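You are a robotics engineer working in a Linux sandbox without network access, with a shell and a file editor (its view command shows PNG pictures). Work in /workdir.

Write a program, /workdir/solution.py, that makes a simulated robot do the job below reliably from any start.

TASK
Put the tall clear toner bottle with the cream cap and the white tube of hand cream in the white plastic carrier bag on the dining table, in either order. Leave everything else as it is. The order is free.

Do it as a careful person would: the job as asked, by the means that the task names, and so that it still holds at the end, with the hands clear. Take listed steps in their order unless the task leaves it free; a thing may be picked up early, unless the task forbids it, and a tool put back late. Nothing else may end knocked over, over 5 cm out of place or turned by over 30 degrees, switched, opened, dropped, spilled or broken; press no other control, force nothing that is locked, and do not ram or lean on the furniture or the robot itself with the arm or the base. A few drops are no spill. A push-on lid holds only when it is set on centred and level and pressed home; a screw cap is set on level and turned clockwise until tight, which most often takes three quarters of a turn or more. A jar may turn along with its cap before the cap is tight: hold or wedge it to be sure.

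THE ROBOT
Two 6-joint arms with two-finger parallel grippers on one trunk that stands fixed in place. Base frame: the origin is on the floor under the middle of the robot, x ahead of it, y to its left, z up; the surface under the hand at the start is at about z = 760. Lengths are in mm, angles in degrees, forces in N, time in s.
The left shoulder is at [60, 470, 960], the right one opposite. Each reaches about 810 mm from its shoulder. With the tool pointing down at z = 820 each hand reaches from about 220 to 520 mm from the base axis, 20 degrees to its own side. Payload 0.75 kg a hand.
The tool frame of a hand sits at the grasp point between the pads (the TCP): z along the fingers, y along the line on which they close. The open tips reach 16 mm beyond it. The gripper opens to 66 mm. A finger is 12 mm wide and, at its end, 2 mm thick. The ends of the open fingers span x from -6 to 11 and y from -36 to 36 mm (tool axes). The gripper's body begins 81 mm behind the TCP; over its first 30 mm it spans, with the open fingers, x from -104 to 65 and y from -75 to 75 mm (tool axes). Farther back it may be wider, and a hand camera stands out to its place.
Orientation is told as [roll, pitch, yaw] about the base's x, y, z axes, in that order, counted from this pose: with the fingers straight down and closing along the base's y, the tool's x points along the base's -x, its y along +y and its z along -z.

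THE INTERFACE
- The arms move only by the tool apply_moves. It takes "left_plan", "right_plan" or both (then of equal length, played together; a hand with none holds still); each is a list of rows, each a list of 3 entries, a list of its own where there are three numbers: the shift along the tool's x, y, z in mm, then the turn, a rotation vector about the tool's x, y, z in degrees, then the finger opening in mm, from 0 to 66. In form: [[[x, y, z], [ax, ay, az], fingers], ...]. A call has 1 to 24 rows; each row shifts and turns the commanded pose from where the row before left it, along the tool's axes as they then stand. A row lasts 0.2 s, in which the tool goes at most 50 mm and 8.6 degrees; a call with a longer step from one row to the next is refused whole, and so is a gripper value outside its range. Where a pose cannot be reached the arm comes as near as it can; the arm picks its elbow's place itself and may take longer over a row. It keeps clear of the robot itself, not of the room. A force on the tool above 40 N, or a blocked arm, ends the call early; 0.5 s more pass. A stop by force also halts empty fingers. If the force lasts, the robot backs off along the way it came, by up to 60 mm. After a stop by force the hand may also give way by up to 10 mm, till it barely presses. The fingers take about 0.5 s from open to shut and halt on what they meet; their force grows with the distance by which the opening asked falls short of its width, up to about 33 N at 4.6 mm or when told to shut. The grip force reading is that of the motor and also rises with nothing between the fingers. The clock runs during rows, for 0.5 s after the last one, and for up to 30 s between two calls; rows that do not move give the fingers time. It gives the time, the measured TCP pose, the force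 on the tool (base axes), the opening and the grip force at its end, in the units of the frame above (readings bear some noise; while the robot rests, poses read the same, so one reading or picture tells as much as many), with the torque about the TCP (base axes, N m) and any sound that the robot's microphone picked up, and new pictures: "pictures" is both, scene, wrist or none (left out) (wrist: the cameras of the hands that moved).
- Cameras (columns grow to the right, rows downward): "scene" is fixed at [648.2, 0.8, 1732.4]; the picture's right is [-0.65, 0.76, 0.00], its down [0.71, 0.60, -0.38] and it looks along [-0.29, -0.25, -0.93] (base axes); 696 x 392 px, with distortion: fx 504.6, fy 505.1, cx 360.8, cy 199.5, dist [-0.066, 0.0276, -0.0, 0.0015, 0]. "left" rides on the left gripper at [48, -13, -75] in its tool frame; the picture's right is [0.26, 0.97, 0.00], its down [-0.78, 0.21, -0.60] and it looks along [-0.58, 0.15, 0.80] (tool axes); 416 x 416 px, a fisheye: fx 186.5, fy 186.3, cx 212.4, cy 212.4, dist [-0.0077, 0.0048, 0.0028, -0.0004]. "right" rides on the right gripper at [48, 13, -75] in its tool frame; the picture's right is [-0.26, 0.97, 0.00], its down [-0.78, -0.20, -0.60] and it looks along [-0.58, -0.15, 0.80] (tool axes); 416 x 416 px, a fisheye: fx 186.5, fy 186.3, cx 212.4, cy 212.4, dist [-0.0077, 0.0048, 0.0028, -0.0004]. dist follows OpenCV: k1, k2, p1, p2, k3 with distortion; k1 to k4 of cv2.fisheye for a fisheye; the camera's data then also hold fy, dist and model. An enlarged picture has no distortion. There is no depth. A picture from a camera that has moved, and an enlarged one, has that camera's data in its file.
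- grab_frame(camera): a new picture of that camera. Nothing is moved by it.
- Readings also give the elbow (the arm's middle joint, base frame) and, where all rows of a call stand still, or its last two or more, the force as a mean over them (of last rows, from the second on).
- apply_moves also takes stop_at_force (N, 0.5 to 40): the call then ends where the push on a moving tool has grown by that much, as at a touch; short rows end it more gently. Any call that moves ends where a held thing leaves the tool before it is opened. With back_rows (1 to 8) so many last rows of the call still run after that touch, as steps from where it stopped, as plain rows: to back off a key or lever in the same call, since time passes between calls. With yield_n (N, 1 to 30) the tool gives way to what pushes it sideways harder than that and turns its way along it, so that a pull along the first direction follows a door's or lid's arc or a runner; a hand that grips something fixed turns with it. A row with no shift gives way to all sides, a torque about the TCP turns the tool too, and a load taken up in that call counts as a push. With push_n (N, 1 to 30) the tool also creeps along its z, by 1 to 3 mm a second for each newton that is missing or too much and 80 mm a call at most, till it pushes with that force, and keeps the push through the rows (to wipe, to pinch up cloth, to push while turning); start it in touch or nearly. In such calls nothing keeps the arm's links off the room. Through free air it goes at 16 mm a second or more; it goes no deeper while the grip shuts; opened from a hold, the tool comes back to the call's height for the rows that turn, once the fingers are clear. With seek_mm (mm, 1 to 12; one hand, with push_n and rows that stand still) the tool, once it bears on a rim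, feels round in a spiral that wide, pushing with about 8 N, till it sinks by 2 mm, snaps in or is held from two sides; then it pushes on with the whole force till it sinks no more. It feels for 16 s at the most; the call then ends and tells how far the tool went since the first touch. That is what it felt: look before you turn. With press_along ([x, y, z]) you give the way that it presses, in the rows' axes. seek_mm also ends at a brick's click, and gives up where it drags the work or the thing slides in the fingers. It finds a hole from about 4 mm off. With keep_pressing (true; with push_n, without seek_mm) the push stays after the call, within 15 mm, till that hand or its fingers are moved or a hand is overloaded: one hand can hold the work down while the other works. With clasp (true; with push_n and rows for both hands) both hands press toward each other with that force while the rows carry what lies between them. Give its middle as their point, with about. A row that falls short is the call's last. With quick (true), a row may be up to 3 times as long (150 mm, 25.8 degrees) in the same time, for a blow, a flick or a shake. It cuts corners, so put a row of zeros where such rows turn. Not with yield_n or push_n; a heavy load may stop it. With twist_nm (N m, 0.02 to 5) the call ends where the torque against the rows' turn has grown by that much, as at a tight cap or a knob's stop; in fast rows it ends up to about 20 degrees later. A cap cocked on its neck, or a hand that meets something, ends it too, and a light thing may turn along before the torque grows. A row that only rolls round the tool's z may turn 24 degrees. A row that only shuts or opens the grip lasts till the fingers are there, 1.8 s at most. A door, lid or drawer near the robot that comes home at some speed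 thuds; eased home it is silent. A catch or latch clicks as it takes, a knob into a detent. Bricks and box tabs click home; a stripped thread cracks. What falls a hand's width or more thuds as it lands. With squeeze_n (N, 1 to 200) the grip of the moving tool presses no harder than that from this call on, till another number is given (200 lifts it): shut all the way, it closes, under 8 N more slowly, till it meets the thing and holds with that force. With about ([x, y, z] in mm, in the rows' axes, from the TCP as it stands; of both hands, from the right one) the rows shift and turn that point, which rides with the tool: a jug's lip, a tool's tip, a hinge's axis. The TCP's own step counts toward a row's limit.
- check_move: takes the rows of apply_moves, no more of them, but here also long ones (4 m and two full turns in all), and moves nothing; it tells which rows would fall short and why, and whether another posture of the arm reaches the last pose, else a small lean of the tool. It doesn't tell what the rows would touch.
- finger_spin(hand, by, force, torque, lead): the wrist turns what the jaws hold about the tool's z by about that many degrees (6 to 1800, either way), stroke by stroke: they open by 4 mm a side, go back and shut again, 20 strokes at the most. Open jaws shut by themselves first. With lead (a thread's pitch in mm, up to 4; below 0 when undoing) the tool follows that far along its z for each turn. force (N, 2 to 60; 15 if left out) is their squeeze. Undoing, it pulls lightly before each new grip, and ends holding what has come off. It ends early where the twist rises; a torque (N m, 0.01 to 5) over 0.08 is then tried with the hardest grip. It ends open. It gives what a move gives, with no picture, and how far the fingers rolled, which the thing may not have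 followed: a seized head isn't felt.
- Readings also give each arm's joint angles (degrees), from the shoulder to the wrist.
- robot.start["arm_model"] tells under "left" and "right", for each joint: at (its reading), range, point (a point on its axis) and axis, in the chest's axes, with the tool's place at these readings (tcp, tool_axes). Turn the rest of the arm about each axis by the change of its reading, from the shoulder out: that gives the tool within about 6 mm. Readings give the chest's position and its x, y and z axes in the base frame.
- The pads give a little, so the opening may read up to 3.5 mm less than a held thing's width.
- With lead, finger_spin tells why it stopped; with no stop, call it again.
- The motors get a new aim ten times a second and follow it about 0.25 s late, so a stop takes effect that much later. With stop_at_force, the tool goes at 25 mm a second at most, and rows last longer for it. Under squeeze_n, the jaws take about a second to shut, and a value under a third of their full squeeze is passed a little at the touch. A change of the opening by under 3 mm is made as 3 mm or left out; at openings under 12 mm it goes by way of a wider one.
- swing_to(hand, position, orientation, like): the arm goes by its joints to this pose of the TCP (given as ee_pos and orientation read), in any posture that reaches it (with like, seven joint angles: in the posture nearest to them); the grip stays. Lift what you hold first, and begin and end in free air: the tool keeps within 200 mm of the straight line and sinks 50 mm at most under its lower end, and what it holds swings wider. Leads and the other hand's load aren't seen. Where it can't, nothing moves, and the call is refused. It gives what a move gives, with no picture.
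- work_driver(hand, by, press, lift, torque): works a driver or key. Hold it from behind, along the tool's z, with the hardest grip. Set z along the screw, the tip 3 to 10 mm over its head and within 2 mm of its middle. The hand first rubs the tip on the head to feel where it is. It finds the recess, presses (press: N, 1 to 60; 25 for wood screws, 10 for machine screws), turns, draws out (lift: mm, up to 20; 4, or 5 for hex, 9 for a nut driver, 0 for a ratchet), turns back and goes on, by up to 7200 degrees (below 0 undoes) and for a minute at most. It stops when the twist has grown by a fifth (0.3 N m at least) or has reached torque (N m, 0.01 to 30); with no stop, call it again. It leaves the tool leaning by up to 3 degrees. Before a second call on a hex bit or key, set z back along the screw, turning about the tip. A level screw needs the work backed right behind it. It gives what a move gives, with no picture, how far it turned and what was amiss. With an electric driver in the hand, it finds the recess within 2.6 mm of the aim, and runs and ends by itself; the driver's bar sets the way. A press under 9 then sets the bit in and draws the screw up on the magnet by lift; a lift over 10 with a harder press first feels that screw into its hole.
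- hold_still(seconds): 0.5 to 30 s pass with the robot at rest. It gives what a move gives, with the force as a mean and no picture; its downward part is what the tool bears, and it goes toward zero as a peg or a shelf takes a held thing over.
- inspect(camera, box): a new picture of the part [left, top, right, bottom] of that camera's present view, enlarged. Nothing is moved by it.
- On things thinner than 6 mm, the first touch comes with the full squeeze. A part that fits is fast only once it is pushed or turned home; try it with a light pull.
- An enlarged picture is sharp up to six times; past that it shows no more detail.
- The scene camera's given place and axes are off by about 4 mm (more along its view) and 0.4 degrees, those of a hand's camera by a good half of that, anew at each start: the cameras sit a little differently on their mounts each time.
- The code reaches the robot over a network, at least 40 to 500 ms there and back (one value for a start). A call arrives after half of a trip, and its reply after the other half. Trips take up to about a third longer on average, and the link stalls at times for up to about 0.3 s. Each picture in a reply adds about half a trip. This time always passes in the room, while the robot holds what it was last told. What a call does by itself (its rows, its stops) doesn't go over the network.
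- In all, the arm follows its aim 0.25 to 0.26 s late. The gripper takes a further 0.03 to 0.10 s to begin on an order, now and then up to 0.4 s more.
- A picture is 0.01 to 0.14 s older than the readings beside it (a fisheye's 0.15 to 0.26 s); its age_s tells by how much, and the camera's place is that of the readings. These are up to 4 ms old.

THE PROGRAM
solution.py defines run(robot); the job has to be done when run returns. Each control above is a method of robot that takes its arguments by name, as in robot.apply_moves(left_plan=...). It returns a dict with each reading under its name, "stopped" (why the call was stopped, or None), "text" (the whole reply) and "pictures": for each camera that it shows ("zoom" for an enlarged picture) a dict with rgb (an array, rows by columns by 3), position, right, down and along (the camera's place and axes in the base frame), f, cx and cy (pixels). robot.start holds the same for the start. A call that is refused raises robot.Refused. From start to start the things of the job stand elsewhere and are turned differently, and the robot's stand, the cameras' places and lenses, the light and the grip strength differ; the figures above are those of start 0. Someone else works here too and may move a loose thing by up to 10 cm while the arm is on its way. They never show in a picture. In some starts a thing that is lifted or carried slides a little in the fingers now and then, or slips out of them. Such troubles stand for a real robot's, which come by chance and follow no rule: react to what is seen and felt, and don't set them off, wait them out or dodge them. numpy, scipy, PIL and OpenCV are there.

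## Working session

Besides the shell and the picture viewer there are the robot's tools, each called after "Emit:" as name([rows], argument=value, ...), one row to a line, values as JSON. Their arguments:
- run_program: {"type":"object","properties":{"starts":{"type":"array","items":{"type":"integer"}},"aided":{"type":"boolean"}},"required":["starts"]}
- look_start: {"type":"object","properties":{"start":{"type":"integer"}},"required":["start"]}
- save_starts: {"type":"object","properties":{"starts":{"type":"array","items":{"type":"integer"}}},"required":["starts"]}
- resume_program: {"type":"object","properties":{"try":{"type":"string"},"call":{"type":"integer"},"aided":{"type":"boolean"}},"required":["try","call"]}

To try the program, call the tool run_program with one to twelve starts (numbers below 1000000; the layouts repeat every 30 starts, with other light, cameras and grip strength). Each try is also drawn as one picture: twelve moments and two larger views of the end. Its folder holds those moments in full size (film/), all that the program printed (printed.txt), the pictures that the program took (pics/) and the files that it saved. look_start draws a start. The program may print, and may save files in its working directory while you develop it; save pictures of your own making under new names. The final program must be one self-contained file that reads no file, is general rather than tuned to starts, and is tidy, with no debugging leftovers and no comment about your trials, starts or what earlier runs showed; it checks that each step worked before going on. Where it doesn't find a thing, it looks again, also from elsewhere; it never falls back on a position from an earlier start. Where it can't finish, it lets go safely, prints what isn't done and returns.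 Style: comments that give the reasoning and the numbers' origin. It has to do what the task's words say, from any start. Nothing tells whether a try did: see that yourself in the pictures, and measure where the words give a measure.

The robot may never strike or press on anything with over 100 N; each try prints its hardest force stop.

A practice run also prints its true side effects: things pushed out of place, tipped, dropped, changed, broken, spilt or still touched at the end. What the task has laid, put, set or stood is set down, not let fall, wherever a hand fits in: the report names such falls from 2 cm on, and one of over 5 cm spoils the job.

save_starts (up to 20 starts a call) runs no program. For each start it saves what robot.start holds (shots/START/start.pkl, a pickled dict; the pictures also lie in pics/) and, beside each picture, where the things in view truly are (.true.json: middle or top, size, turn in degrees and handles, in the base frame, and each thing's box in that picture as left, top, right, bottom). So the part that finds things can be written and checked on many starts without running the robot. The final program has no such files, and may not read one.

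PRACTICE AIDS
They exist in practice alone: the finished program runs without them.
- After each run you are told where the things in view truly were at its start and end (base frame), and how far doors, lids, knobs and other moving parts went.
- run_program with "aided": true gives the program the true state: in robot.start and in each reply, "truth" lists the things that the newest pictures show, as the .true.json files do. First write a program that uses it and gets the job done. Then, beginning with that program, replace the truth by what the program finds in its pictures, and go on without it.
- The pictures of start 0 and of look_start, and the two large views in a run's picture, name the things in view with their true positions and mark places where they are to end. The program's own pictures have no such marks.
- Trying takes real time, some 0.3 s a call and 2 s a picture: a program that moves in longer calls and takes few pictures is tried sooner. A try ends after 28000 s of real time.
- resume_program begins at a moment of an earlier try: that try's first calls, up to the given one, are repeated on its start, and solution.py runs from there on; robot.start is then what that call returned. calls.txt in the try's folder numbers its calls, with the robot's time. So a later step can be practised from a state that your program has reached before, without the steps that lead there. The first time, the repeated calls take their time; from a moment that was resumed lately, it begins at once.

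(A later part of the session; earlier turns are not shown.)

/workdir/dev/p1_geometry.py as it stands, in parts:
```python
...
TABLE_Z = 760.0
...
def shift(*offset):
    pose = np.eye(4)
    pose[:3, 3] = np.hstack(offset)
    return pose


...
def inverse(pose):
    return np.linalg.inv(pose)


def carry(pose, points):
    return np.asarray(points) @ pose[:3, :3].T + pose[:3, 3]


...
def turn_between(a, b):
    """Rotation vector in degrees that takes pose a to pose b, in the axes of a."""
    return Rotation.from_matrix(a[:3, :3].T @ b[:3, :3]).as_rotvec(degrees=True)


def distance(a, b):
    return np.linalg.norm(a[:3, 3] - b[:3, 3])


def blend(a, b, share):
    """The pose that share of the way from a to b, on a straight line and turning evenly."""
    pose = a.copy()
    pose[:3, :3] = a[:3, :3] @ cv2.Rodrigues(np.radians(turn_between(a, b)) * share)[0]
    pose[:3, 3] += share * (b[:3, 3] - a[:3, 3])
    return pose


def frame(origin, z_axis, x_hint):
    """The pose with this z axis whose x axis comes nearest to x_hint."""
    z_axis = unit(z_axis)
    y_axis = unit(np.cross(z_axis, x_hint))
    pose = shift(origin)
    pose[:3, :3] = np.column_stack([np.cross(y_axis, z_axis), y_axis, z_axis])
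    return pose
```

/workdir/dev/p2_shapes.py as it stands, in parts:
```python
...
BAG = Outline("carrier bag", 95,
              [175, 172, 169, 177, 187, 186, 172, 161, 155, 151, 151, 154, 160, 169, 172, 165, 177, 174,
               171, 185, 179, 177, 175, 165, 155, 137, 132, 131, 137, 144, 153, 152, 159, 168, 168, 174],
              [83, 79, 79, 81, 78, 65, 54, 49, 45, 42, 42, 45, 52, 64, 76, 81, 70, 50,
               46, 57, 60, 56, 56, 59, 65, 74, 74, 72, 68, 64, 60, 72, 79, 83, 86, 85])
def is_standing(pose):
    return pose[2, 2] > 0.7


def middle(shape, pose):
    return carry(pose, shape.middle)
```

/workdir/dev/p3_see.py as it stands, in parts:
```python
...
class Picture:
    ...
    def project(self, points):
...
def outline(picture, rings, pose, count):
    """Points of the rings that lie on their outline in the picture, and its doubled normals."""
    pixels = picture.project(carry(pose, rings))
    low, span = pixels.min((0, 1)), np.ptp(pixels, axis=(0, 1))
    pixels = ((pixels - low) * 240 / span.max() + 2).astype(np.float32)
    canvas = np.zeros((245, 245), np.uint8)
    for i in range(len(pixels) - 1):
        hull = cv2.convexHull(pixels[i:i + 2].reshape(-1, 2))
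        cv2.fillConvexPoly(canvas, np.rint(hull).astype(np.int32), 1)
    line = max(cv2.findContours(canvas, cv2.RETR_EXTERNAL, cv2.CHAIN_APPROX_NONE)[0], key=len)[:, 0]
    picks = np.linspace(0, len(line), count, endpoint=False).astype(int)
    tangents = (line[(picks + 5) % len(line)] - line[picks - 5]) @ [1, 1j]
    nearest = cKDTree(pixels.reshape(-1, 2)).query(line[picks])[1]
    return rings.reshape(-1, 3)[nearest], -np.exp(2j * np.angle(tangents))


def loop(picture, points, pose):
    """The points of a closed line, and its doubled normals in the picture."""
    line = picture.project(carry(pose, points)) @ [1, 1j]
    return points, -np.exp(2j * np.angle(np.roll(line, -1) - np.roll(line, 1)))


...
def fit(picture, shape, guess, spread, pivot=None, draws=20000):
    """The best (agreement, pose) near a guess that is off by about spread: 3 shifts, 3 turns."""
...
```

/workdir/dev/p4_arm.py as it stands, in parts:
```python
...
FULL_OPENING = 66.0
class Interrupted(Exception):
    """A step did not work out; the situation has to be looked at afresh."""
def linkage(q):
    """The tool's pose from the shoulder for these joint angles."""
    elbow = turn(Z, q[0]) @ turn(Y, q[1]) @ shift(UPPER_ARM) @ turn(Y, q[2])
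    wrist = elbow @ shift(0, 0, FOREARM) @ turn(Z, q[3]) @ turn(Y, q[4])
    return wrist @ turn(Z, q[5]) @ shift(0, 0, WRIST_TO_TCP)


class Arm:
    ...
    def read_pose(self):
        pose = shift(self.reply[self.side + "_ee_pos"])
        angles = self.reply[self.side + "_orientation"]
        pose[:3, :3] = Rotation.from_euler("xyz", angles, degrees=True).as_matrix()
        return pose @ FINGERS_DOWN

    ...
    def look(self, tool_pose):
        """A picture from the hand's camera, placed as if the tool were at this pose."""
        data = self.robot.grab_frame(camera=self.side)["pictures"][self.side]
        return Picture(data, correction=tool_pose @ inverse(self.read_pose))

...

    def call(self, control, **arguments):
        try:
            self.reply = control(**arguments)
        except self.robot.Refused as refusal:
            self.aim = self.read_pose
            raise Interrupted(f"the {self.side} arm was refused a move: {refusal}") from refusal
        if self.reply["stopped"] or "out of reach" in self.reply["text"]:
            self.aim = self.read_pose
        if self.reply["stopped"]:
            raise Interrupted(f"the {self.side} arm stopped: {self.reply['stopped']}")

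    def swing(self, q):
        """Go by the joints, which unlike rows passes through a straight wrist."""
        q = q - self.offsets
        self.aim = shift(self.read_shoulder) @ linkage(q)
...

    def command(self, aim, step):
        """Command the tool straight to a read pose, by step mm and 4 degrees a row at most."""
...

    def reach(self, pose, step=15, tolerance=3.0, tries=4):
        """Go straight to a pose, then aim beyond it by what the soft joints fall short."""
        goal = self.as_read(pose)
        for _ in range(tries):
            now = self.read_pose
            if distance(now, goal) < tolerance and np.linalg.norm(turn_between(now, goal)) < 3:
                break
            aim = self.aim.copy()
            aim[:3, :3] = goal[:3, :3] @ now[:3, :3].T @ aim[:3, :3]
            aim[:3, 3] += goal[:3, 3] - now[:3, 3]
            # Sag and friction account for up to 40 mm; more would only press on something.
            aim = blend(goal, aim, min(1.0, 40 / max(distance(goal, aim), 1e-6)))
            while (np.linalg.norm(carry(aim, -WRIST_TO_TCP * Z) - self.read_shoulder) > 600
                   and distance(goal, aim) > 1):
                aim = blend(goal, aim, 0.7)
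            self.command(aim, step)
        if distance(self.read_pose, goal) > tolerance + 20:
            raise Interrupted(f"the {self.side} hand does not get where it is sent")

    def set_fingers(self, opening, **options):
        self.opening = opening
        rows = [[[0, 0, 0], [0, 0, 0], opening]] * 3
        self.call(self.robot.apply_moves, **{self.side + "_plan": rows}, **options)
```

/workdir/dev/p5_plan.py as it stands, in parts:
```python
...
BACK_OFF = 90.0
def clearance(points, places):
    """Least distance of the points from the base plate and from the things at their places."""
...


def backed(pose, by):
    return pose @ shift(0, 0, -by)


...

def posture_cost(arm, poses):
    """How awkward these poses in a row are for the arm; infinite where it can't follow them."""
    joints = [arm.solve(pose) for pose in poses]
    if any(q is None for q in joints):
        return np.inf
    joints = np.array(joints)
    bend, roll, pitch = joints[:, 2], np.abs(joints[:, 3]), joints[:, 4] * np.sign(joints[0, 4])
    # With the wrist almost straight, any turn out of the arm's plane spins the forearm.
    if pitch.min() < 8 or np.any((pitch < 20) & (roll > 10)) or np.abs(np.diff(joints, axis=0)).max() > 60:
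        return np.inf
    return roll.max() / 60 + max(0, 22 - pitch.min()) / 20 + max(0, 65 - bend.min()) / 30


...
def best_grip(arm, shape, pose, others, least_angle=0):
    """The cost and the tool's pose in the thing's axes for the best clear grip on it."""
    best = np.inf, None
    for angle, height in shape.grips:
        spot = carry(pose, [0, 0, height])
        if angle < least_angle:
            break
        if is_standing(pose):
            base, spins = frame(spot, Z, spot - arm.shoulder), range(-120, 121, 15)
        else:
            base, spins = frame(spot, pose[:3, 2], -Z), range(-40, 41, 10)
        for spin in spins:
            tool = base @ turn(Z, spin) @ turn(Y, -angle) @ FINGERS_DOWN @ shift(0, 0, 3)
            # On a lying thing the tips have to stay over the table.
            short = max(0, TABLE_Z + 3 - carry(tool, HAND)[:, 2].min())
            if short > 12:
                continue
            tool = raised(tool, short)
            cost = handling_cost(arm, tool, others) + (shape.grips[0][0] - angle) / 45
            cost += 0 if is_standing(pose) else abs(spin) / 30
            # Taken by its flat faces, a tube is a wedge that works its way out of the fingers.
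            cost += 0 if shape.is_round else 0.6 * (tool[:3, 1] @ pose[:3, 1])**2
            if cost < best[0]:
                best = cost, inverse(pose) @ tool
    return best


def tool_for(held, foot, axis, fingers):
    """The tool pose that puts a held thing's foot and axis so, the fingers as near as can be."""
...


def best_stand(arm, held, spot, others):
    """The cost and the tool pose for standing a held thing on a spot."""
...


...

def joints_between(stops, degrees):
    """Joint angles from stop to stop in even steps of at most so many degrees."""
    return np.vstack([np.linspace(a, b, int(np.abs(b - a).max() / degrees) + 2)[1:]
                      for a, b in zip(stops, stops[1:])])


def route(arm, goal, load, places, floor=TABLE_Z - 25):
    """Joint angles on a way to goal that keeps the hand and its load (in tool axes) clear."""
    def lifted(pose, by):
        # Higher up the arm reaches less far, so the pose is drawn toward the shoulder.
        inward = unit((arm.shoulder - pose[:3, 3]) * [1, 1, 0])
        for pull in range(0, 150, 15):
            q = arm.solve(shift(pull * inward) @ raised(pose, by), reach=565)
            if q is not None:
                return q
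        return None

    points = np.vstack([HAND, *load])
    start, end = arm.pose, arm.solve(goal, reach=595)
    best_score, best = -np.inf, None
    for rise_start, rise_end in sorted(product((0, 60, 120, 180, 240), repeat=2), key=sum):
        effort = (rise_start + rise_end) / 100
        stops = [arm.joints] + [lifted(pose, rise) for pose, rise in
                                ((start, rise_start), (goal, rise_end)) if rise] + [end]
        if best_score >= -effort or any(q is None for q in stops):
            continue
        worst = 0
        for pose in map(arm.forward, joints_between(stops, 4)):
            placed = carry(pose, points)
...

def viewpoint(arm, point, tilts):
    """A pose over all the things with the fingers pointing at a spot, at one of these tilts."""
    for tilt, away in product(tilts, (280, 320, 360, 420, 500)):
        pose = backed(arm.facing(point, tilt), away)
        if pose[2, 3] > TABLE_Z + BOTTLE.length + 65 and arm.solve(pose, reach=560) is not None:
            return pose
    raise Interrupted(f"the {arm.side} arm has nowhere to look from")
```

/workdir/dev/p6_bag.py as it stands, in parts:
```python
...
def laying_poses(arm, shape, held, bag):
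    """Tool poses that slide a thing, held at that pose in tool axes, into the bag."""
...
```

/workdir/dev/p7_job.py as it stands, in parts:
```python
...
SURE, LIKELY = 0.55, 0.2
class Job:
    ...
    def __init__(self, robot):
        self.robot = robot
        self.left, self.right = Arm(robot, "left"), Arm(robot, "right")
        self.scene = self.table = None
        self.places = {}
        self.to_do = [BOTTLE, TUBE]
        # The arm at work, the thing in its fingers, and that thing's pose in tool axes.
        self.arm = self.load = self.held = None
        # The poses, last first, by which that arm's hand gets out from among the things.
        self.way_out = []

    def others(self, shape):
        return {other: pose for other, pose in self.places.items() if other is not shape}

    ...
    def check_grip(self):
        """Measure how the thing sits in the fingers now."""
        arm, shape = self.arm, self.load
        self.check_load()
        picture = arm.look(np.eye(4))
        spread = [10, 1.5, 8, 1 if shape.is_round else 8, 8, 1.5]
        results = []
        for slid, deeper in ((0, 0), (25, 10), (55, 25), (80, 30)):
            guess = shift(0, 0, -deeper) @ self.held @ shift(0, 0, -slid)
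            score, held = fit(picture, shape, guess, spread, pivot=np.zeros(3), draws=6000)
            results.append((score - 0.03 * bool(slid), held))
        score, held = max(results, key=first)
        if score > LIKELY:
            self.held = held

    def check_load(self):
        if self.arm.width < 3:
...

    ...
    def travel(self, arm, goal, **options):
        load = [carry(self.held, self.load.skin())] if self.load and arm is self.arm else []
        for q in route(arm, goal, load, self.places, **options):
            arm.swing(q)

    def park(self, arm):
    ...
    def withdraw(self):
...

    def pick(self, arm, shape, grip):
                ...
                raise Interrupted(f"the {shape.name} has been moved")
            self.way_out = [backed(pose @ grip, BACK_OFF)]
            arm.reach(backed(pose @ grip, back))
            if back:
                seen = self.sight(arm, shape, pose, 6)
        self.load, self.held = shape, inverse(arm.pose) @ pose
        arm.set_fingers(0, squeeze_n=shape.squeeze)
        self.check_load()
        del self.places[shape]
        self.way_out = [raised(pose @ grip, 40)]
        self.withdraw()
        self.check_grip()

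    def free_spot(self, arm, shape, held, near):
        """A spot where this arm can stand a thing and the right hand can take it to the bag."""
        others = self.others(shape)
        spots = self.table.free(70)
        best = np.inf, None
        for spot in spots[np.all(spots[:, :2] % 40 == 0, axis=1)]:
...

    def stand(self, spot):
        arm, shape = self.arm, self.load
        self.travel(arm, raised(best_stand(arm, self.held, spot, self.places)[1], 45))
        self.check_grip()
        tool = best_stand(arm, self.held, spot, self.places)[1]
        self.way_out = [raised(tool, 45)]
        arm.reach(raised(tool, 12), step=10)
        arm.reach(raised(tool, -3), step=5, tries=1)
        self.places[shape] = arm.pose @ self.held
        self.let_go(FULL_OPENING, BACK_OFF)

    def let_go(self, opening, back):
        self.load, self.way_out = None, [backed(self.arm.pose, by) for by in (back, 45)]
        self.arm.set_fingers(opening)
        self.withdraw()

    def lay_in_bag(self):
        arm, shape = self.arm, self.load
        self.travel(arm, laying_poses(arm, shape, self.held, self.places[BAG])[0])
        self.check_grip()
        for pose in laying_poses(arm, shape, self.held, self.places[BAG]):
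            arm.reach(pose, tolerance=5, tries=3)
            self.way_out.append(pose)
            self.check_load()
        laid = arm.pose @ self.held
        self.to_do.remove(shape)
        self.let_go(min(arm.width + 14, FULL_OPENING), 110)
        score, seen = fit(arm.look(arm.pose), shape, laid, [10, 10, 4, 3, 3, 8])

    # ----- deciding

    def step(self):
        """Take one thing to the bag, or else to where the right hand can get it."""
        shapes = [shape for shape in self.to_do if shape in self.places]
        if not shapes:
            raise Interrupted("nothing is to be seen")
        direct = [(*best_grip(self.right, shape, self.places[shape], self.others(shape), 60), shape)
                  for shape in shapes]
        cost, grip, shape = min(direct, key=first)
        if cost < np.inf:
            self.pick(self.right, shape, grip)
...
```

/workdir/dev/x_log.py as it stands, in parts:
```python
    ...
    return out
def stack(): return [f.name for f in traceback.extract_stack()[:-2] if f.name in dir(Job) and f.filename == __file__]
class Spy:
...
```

```bash
cd /workdir/dev && cat > ../tmp/ed.py <<'E'
def sub(f, a, b):
    f = '/workdir/dev/' + f; s = open(f).read(); assert s.count(a) == 1, (f, a, s.count(a)); open(f, 'w').write(s.replace(a, b))
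def cut(f, a, b, new):
    f = '/workdir/dev/' + f; s = open(f).read(); i = s.index(a); j = s.index(b, i) if b else len(s); open(f, 'w').write(s[:i] + new + s[j:])
E
python3 - <<'E'
exec(open('/workdir/tmp/ed.py').read())
cut('p4_arm.py', "    def call(self", "    def reach(", '''    def send(self, aims, **options):
        """Command the tool through these read poses, a row each; False if a row fell short."""
        rows = [[(inverse(a) @ b)[:3, 3].tolist(), turn_between(a, b).tolist(), self.opening]
                for a, b in zip([self.aim] + aims, aims)]
        try:
            self.reply = self.robot.apply_moves(**{self.side + "_plan": rows}, **options)
        except self.robot.Refused as refusal:
            raise Interrupted(f"the {self.side} arm was refused a move: {refusal}") from refusal
        whole = not self.reply["stopped"] and "out of reach" not in self.reply["text"]
        self.aim = aims[-1] if whole else self.read_pose
        if self.reply["stopped"]:
            raise Interrupted(f"the {self.side} arm {self.reply['stopped']}")
        return whole

    def follow(self, way, step):
        """Go through these sets of joint angles; False if the arm fell short on the way."""
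        aims = []
        for q in way:
            aim = shift(self.read_shoulder) @ linkage(q - self.offsets)
            aims += line(aims[-1] if aims else self.aim, aim, step)
            # A call that begins with a straight wrist tends to fall short, so none ends there.
            if len(aims) > 20 or (len(aims) > 10 and abs(q[4]) > 16) or q is way[-1]:
                if not all(self.send(aims[i:i + 24]) for i in range(0, len(aims), 24)):
                    return False
                aims = []
        return True

''')
sub('p4_arm.py', "            self.command(aim, step)\n", "            self.send(line(self.aim, aim, step))\n")
cut('p4_arm.py', "    def set_fingers(", None, '''    def touch_down(self):
        """After a move downward, go on in short steps till the hand falls behind its command."""
        lag = self.read_pose[2, 3] - self.aim[2, 3]
        for _ in range(10):
            self.send([raised(self.aim, -5)])
            # The arm gives about 0.7 N a millimetre, so this is a press of 4 to 8 N.
            if self.read_pose[2, 3] - self.aim[2, 3] > lag + 6:
                return

    def set_fingers(self, opening, **options):
        self.opening = opening
        self.send([self.aim] * 3, **options)
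''')
sub('p1_geometry.py', "def frame(", '''def line(a, b, step):
    """The poses after a up to b, at most step mm and step / 4 degrees (8 at most) apart."""
    angle = np.linalg.norm(turn_between(a, b))
    count = int(max(distance(a, b) / step, angle / min(step / 4, 8))) + 1
    return [blend(a, b, (i + 1) / count) for i in range(count)]


def backed(pose, by):
    return pose @ shift(0, 0, -by)


def raised(pose, by):
    return shift(0, 0, by) @ pose


def frame(''')
cut('p5_plan.py', "def backed(", "def posture_cost", "")
cut('p5_plan.py', "def joints_between(", "def route(", "")
sub('p5_plan.py', "floor=TABLE_Z - 25", "floor=TABLE_Z")
cut('p5_plan.py', "    best_score, best = -np.inf, None\n", "def viewpoint", '''    best = np.inf, None
    for rise_start, rise_end in sorted(product((0, 60, 120, 180, 240), repeat=2), key=sum):
        effort = (rise_start + rise_end) / 50
        stops = [arm.joints] + [lifted(pose, rise) for pose, rise in
                                ((start, rise_start), (goal, rise_end)) if rise] + [end]
        if best[0] <= effort or any(q is None for q in stops):
            continue
        # Moving the joints evenly keeps every pose on the way within reach.
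        way = [q for a, b in zip(stops, stops[1:])
               for q in np.linspace(a, b, int(np.abs(b - a).max() / 4) + 2)[1:]]
        too_near = too_low = 0
        for pose in map(arm.forward, way):
            placed = carry(pose, points)
            offsets = [(pose - other)[:3, 3] for other in (start, goal)]
            # The ends of the way may be tight and low; elsewhere 55 mm cover the arm's sag.
            margin = min(55, *(np.linalg.norm(offset) / 3 for offset in offsets))
            aside = min(np.linalg.norm(offset[:2]) for offset in offsets)
            too_near = max(too_near, margin - clearance(placed, places))
            too_low = max(too_low, min(floor + 55 - placed[:, 2].min(), aside))
        best = min(best, (effort + 3 * too_near + too_low, way), key=first)
    if best[1] is None:
        raise Interrupted(f"the {arm.side} arm has no way to its next pose")
    return best[1]


''')
sub('p3_see.py', "    line = max(cv2.findContours", "    border = max(cv2.findContours")
sub('p3_see.py', """    picks = np.linspace(0, len(line), count, endpoint=False).astype(int)
    tangents = (line[(picks + 5) % len(line)] - line[picks - 5]) @ [1, 1j]
    nearest = cKDTree(pixels.reshape(-1, 2)).query(line[picks])[1]""", """    picks = np.linspace(0, len(border), count, endpoint=False).astype(int)
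    tangents = (border[(picks + 5) % len(border)] - border[picks - 5]) @ [1, 1j]
    nearest = cKDTree(pixels.reshape(-1, 2)).query(border[picks])[1]""")
sub('p3_see.py', """    line = picture.project(carry(pose, points)) @ [1, 1j]
    return points, -np.exp(2j * np.angle(np.roll(line, -1) - np.roll(line, 1)))""", """    pixels = picture.project(carry(pose, points)) @ [1, 1j]
    return points, -np.exp(2j * np.angle(np.roll(pixels, -1) - np.roll(pixels, 1)))""")
sub('p2_shapes.py', "def middle(", '''def grip_height(held):
    """How far over its foot a thing is gripped, given its pose in tool axes."""
    return -held[:3, 3] @ held[:3, 2]


def middle(''')

sub('p7_job.py', """        if score > LIKELY:
            self.held = held
""", """        if score > LIKELY:
            # Things slide down in the fingers, never up.
            self.held = held @ shift(0, 0, min(0, grip_height(held) - grip_height(self.held)))
""")
sub('p7_job.py', """        for q in route(arm, goal, load, self.places, **options):
            arm.swing(q)
""", """        for _ in range(3):
            if arm.follow(route(arm, goal, load, self.places, **options), 30 if load else 42):
                return
        raise Interrupted(f"the {arm.side} arm keeps falling short")
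""")
sub('p7_job.py', """        del self.places[shape]
""", """        self.taken_from = self.places.pop(shape)[:3, 3]
""")
sub('p7_job.py', """        self.way_out = []

""", """        self.way_out = []
        self.taken_from = None

""")
cut('p7_job.py', "    def stand(", "    # ----- deciding", '''    def stand(self, spot):
        self.travel(self.arm, raised(best_stand(self.arm, self.held, spot, self.places)[1], 60))
        self.check_grip()
        self.set_down(spot)

    def set_down(self, spot):
        """Stand the held thing on the spot below it, feeling for the table."""
        arm, shape = self.arm, self.load
        tool = tool_for(self.held, spot, Z, arm.pose[:3, 2])
        self.way_out = [raised(tool, 60)]
        for height in (55, 20):
            arm.reach(raised(tool, height), step=10, tolerance=6, tries=3)
        arm.touch_down()
        self.places[shape] = arm.pose @ self.held
        self.let_go(FULL_OPENING, [backed(arm.pose, by) for by in (BACK_OFF, 45)])

    def let_go(self, opening, way_out):
        self.load, self.way_out = None, way_out
        self.arm.set_fingers(opening)
        self.withdraw()

    def plan_laying(self):
        # Slid by over 35 mm or swung by over 45 degrees, it would take the fingers into the rim.
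        if grip_height(self.held) > self.load.grips[0][1] + 35 or not -0.7 < self.held[2, 2] < 0.2:
            raise Interrupted(f"the {self.load.name} has slipped in the fingers")
        return laying_poses(self.arm, self.load, self.held, self.places[BAG])

    def lay_in_bag(self):
        arm, shape = self.arm, self.load
        self.travel(arm, self.plan_laying()[0])
        self.check_grip()
        for pose in self.plan_laying():
            arm.reach(pose, tolerance=5, tries=3)
            self.way_out.append(pose)
            self.check_load()
        laid = arm.pose @ self.held
        self.to_do.remove(shape)
        # The first short rise takes up the joints' slack, so that the hand leaves on its line.
        self.let_go(min(arm.width + 14, FULL_OPENING),
                    [backed(arm.pose, 110), backed(arm.pose, 50), raised(backed(arm.pose, 8), 14)])
        score, seen = fit(arm.look(arm.pose), shape, laid, [10, 10, 4, 3, 3, 8])

''')
sub('p7_job.py', """            self.check_grip()
            self.stand(self.free_spot(self.arm, self.load, self.held, self.arm.pose[:3, 3]))
""", """            self.check_grip()
            pose = self.arm.pose @ self.held
            if is_standing(pose) and np.linalg.norm((pose[:3, 3] - self.taken_from)[:2]) < 40:
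                self.set_down(np.append(self.taken_from[:2], TABLE_Z))
            else:
                self.stand(self.free_spot(self.arm, self.load, self.held, pose[:3, 3]))
""")
sub('x_log.py', "[f.name for f in traceback.extract_stack()[:-2] if f.name in dir(Job) and f.filename == __file__]", "[f.name for f in traceback.extract_stack()[:-2] if f.name in dir(Job)]")
E
cd /workdir; bash dev/mk.sh x_log.py
```

```text
(no output)
```

Emit:
run_program(starts=[20,15,17,7,11,4], aided=true)

```text
start 20: the program ran to its end; ended at 316 s after 218 calls; force stops 0; side effects: none; picture: runs/015_start20/film.png
truly, at the start (base frame, mm): toner bottle middle [389.0, 298.0, 859.0], turned 148.0 degrees; plastic carrier bag middle [644.0, -198.0, 806.0]; hand cream tube middle [527.0, 289.0, 830.0], turned -144.0 degrees; toner bottle cap middle [389.0, 298.0, 953.0], turned 148.0 degrees
truly, at the end (base frame, mm): toner bottle middle [604.0, -167.0, 784.0], turned -167.0 degrees; plastic carrier bag middle [617.0, -187.0, 796.0]; hand cream tube middle [550.0, -187.0, 773.0], turned 13.0 degrees
truly, parts that move: wipe pack lid turns from 0 (shut) to 160 (open) degrees: -0 at the start, -0 to -0 on the way, -0 at the end
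Looking again, because the right arm keeps falling short.
Both things are in the bag.

start 15: the program ran to its end; ended at 140 s after 89 calls; force stops 0; side effects: none; picture: runs/015_start15/film.png
truly, at the start (base frame, mm): toner bottle middle [257.0, 74.0, 859.0], turned -86.0 degrees; plastic carrier bag middle [644.0, -247.0, 806.0]; hand cream tube middle [332.0, 97.0, 830.0], turned -71.0 degrees; toner bottle cap middle [257.0, 74.0, 953.0], turned -86.0 degrees
truly, at the end (base frame, mm): toner bottle middle [615.0, -210.0, 784.0], turned -159.0 degrees; plastic carrier bag middle [633.0, -245.0, 797.0]; hand cream tube middle [542.0, -239.0, 773.0], turned -163.0 degrees
truly, parts that move: wipe pack lid turns from 0 (shut) to 160 (open) degrees: -0 at the start, -0 to -0 on the way, -0 at the end
Both things are in the bag.

start 17: the program ran to its end; ended at 140 s after 90 calls; force stops 0; side effects: none; picture: runs/015_start17/film.png
truly, at the start (base frame, mm): toner bottle middle [219.0, 11.0, 859.0], turned -85.0 degrees; plastic carrier bag middle [644.0, -297.0, 806.0]; hand cream tube middle [532.0, 81.0, 830.0], turned -93.0 degrees; toner bottle cap middle [219.0, 11.0, 953.0], turned -85.0 degrees
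truly, at the end (base frame, mm): toner bottle middle [583.0, -265.0, 784.0], turned -173.0 degrees; plastic carrier bag middle [619.0, -300.0, 797.0]; hand cream tube middle [529.0, -312.0, 773.0], turned -156.0 degrees
truly, parts that move: wipe pack lid turns from 0 (shut) to 160 (open) degrees: -0 at the start, -0 to -0 on the way, -0 at the end
Both things are in the bag.

start 7: the program ran to its end; ended at 197 s after 127 calls; force stops 0; side effects: none; picture: runs/015_start7/film.png
truly, at the start (base frame, mm): toner bottle middle [281.0, 61.0, 859.0], turned 90.0 degrees; plastic carrier bag middle [644.0, -297.0, 806.0]; hand cream tube middle [357.0, -64.0, 830.0], turned -115.0 degrees; toner bottle cap middle [281.0, 61.0, 953.0], turned 90.0 degrees
truly, at the end (base frame, mm): toner bottle middle [510.0, -292.0, 784.0], turned 26.0 degrees; plastic carrier bag middle [622.0, -304.0, 789.0]; hand cream tube middle [584.0, -283.0, 773.0], turned 12.0 degrees
truly, parts that move: wipe pack lid turns from 0 (shut) to 160 (open) degrees: -0 at the start, -0 to -0 on the way, -0 at the end
Looking again, because the toner bottle has slipped in the fingers.
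Looking again, because the right arm stopped in row 11 (right hand): the held thing left the tool; the commanded pose is now the measured one.
Looking again, because the toner bottle is not in the fingers.
Looking again, because nothing is to be seen.
Looking again, because nothing is to be seen.
Looking again, because nothing is to be seen.
Looking again, because nothing is to be seen.
Not in the bag: toner bottle

start 11: the program ran to its end; ended at 206 s after 133 calls; force stops 0; side effects: none; picture: runs/015_start11/film.png
truly, at the start (base frame, mm): toner bottle middle [242.0, 140.0, 859.0], turned 87.0 degrees; plastic carrier bag middle [644.0, -248.0, 806.0]; hand cream tube middle [357.0, 240.0, 830.0], turned -37.0 degrees; toner bottle cap middle [242.0, 140.0, 953.0], turned 87.0 degrees
truly, at the end (base frame, mm): toner bottle middle [616.0, -216.0, 784.0], turned -170.0 degrees; plastic carrier bag middle [633.0, -242.0, 798.0]; hand cream tube middle [558.0, -224.0, 785.0], turned -17.0 degrees
truly, parts that move: wipe pack lid turns from 0 (shut) to 160 (open) degrees: -0 at the start, -0 to -0 on the way, -0 at the end
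Both things are in the bag.

start 4: the program ran to its end; ended at 252 s after 134 calls; force stops 0; side effects: carrier bag was pushed out of place; cream tube was dropped, not set down; hand cream tube was let fall 25 cm into its place; picture: runs/015_start4/film.png
truly, at the start (base frame, mm): toner bottle middle [558.0, -20.0, 859.0], turned -4.0 degrees; plastic carrier bag middle [694.0, -247.0, 806.0]; hand cream tube middle [452.0, 84.0, 830.0], turned -89.0 degrees; toner bottle cap middle [558.0, -20.0, 953.0], turned -4.0 degrees
truly, at the end (base frame, mm): toner bottle middle [633.0, -223.0, 784.0], turned -172.0 degrees; plastic carrier bag middle [641.0, -168.0, 784.0]; hand cream tube middle [543.0, -227.0, 780.0], turned -140.0 degrees
truly, parts that move: wipe pack lid turns from 0 (shut) to 160 (open) degrees: -0 at the start, -0 to -0 on the way, -0 at the end
Looking again, because the right arm stopped in row 5 (right hand): the held thing left the tool; the commanded pose is now the measured one.
Looking again, because the hand cream tube is not in the fingers.
Looking again, because nothing is to be seen.
Looking again, because nothing is to be seen.
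Looking again, because nothing is to be seen.
Looking again, because nothing is to be seen.
Looking again, because nothing is to be seen.
Not in the bag: hand cream tube
```

```bash
cd /workdir && ls dev tmp && wc -l dev/*.py && cat dev/mk.sh && cat tmp/lg.sh && cat dev/p1_geometry.py dev/p2_shapes.py
```

```text
dev:
core0.py
mk.sh
p1_geometry.py
p2_shapes.py
p3_see.py
p4_arm.py
p5_plan.py
p6_bag.py
p7_job.py
x_exp.py
x_log.py
x_swing.py

tmp:
V.pkl
a.png
b.png
bag.png
bag1.py
bag2.py
bagC.npy
bagC2.npy
bottle.png
c1.py
c2.py
ed.py
f1.py
f2.py
kin0.py
lg.sh
lib.py
m1.py
mont.py
mouth.png
ov.py
ov0.png
ov1.png
ov2.png
ov3.png
prof.py
s1.out
s1.py
t1.py
t2.py
tb.py
tri.py
tube.png
v1.py
v2.py
v3.py
v4.py
v5.py
v6.py
  119 dev/core0.py
   94 dev/p1_geometry.py
  111 dev/p2_shapes.py
  171 dev/p3_see.py
  185 dev/p4_arm.py
  139 dev/p5_plan.py
   28 dev/p6_bag.py
  278 dev/p7_job.py
   55 dev/x_exp.py
   74 dev/x_log.py
   19 dev/x_swing.py
 1273 total
#!/bin/bash
cd /workdir/dev; cat p[1-7]_*.py $1 > ../solution.py; python3 -m py_compile ../solution.py
#!/bin/bash
# compact view of a log: best check_grip fit only, no bag/find fits
python3 - "$@" <<'P'
import sys,re
L=open(f'/workdir/runs/{sys.argv[1]}/log.txt').read().splitlines()
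a=int(sys.argv[2]) if len(sys.argv)>2 else 0; b=int(sys.argv[3]) if len(sys.argv)>3 else 1e9
n=0; grp=[]
for l in L:
    m=re.match(r'#(\d+)',l)
    if m: n=int(m[1])
    if 'check_gr' in l and 'fit' in l: grp.append(l); continue
    if grp and a<=n<=b+1: print(max(grp,key=lambda l:float(l.split()[3])))
    grp=[]
    if 'find_bag' in l and float(l.split()[3])<0.42: continue
    if a<=n<=b: print(l.replace('pick/pick','pick').replace('step/','')[:220])
P
"""Put the toner bottle and the tube of hand cream into the carrier bag.

The bag lies slumped on the table, and its mouth is shorter than either thing.  Each thing is
therefore gripped from the side, slid foot first under the rim and laid flat on the bag's floor.
Only the right hand reaches the bag; what it cannot grip is first moved along the table.

Lengths are in mm and angles in degrees; a pose is a 4 x 4 matrix in the base frame.
"""
from itertools import product

import cv2
import numpy as np
from scipy.ndimage import distance_transform_edt
from scipy.optimize import least_squares
from scipy.spatial import cKDTree
from scipy.spatial.transform import Rotation

TABLE_Z = 760.0
X, Y, Z = np.eye(3)


# ---------------------------------------------------------------------------------- poses

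def shift(*offset):
    pose = np.eye(4)
    pose[:3, 3] = np.hstack(offset)
    return pose


def turn(axis, degrees):
    pose = np.eye(4)
    pose[:3, :3] = cv2.Rodrigues(unit(axis) * np.radians(degrees))[0]
    return pose


def unit(vector):
    return np.asarray(vector, float) / np.linalg.norm(vector)


def inverse(pose):
    return np.linalg.inv(pose)


def carry(pose, points):
    return np.asarray(points) @ pose[:3, :3].T + pose[:3, 3]


def heading(vector):
    return np.degrees(np.arctan2(vector[1], vector[0]))


def wrap(degrees):
    return (degrees + 180) % 360 - 180


def turn_between(a, b):
    """Rotation vector in degrees that takes pose a to pose b, in the axes of a."""
    return Rotation.from_matrix(a[:3, :3].T @ b[:3, :3]).as_rotvec(degrees=True)


def distance(a, b):
    return np.linalg.norm(a[:3, 3] - b[:3, 3])


def blend(a, b, share):
    """The pose that share of the way from a to b, on a straight line and turning evenly."""
    pose = a.copy()
    pose[:3, :3] = a[:3, :3] @ cv2.Rodrigues(np.radians(turn_between(a, b)) * share)[0]
    pose[:3, 3] += share * (b[:3, 3] - a[:3, 3])
    return pose


def line(a, b, step):
    """The poses after a up to b, at most step mm and step / 4 degrees (8 at most) apart."""
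    angle = np.linalg.norm(turn_between(a, b))
    count = int(max(distance(a, b) / step, angle / min(step / 4, 8))) + 1
    return [blend(a, b, (i + 1) / count) for i in range(count)]


def backed(pose, by):
    return pose @ shift(0, 0, -by)


def raised(pose, by):
    return shift(0, 0, by) @ pose


def frame(origin, z_axis, x_hint):
    """The pose with this z axis whose x axis comes nearest to x_hint."""
    z_axis = unit(z_axis)
    y_axis = unit(np.cross(z_axis, x_hint))
    pose = shift(origin)
    pose[:3, :3] = np.column_stack([np.cross(y_axis, z_axis), y_axis, z_axis])
    return pose


# --------------------------------------------------------------------------------- shapes

class Shape:
    """A thing as oval sections (height, half width along x, along y) over its foot's middle."""

    def __init__(self, name, sections, grips, squeeze, cap_from=None, seam=None):
        self.name, self.grips, self.squeeze, self.seam = name, grips, squeeze, seam
        self.sections = np.array(sections, float)
        self.length = self.sections[-1, 0]
        self.middle = Z * self.length / 2
        self.is_round = np.allclose(self.sections[:, 1], self.sections[:, 2])
        heights = np.union1d(self.sections[:, 0], np.arange(0, self.length, 8))
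        self.parts = [(self.rings(heights, 36), 1.0)]
        if cap_from:
            # An opaque cap shows its own outline even in front of the clear body.
            self.parts.append((self.rings(np.linspace(cap_from, self.length, 4), 36), 0.3))

    def half_widths(self, heights):
        return [np.interp(heights, self.sections[:, 0], self.sections[:, i]) for i in (1, 2)]

    def rings(self, heights, count):
        """Points of the surface: one ring of count points for each height."""
        heights = np.asarray(heights, float)
        a, b = self.half_widths(heights)
        angles = np.linspace(0, 2 * np.pi, count, endpoint=False)
        return np.dstack([np.outer(a, np.cos(angles)), np.outer(b, np.sin(angles)),
                          np.outer(heights, np.ones(count))])

    def skin(self):
        return self.rings(np.linspace(0, self.length, 9), 8).reshape(-1, 3)

    def gaps(self, points):
        """How far points, given in the thing's own axes, are outside it."""
        along = np.clip(points[:, 2], 0, self.length)
        beside = np.hypot(points[:, 0], points[:, 1]) - self.half_widths(along)[0]
        beyond = np.abs(points[:, 2] - along)
        return np.where(beyond > 0, np.hypot(np.maximum(beside, 0), beyond), beside)

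    def contour(self, picture, pose, count):
        lines = [outline(picture, rings, pose, int(count * share)) for rings, share in self.parts]
        if self.seam:
            # The groove round a cap shows where it is seen within 60 degrees of square on.
            ring, normals = loop(picture, self.rings([self.seam], count // 2)[0], pose)
            shows = ring[:, :2] @ unit(carry(inverse(pose), picture.eye) - Z * self.seam)[:2] > ring[0, 0] / 2
            lines.append((ring[shows], normals[shows]))
        return [np.concatenate(column) for column in zip(*lines)]

    def standing(self):
        """The ways it can stand at the origin, close enough for one of them to match."""
        return [turn(Z, yaw) for yaw in ([0] if self.is_round else range(0, 180, 15))]

    def lying(self):
        """The ways it can lie with its middle over the origin; a tube rests on its crimp."""
        foot = self.sections[1, 2]
        drop = 0 if self.is_round else foot / self.length
        pose = frame([-self.length / 2, 0, foot], X - drop * Z, Y)
        return [turn(Z, yaw) @ pose for yaw in range(0, 360, 8)]


class Outline:
    """A slumped thing as its widest loop: radius and height for every 10 degrees round it."""

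    is_round = False

    def __init__(self, name, top, radii, heights):
        self.name, self.top, self.radii = name, top, radii
        angles = np.radians(np.arange(0, 360, 5))
        radii, heights = (np.interp(angles, angles[::2], values, period=2 * np.pi)
                          for values in (radii, heights))
        self.rim = np.column_stack([radii * np.cos(angles), radii * np.sin(angles), heights])
        self.middle = Z * heights.mean()

    def gaps(self, points):
        radii = np.interp(heading(points.T), range(0, 360, 10), self.radii, period=360)
        return np.maximum(np.hypot(points[:, 0], points[:, 1]) - radii, points[:, 2] - self.top)

    def contour(self, picture, pose, count):
        return loop(picture, self.rim, pose)

    def standing(self):
        return [turn(Z, yaw) for yaw in range(0, 360, 6)]


BOTTLE = Shape("toner bottle",
               [(0, 22, 22), (3, 24, 24), (146, 24, 24), (160, 18.5, 18.5), (174, 11.5, 11.5),
                (179, 14, 14), (201, 14, 14)],
               grips=[(75, 100), (60, 105), (45, 122), (30, 138)], squeeze=30, cap_from=179)
TUBE = Shape("hand cream tube",
             [(0, 19, 19), (20, 19.5, 19.5), (24, 20, 20), (45, 21, 19), (65, 23.5, 16),
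              (90, 26.5, 11), (115, 29.5, 5.5), (132, 31, 1), (140, 31, 1)],
             grips=[(70, 58), (60, 58), (45, 62), (30, 75)], squeeze=15, seam=21)
BAG = Outline("carrier bag", 95,
              [175, 172, 169, 177, 187, 186, 172, 161, 155, 151, 151, 154, 160, 169, 172, 165, 177, 174,
               171, 185, 179, 177, 175, 165, 155, 137, 132, 131, 137, 144, 153, 152, 159, 168, 168, 174],
              [83, 79, 79, 81, 78, 65, 54, 49, 45, 42, 42, 45, 52, 64, 76, 81, 70, 50,
               46, 57, 60, 56, 56, 59, 65, 74, 74, 72, 68, 64, 60, 72, 79, 83, 86, 85])


def is_standing(pose):
    return pose[2, 2] > 0.7


def grip_height(held):
    """How far over its foot a thing is gripped, given its pose in tool axes."""
    return -held[:3, 3] @ held[:3, 2]


def middle(shape, pose):
    return carry(pose, shape.middle)
```

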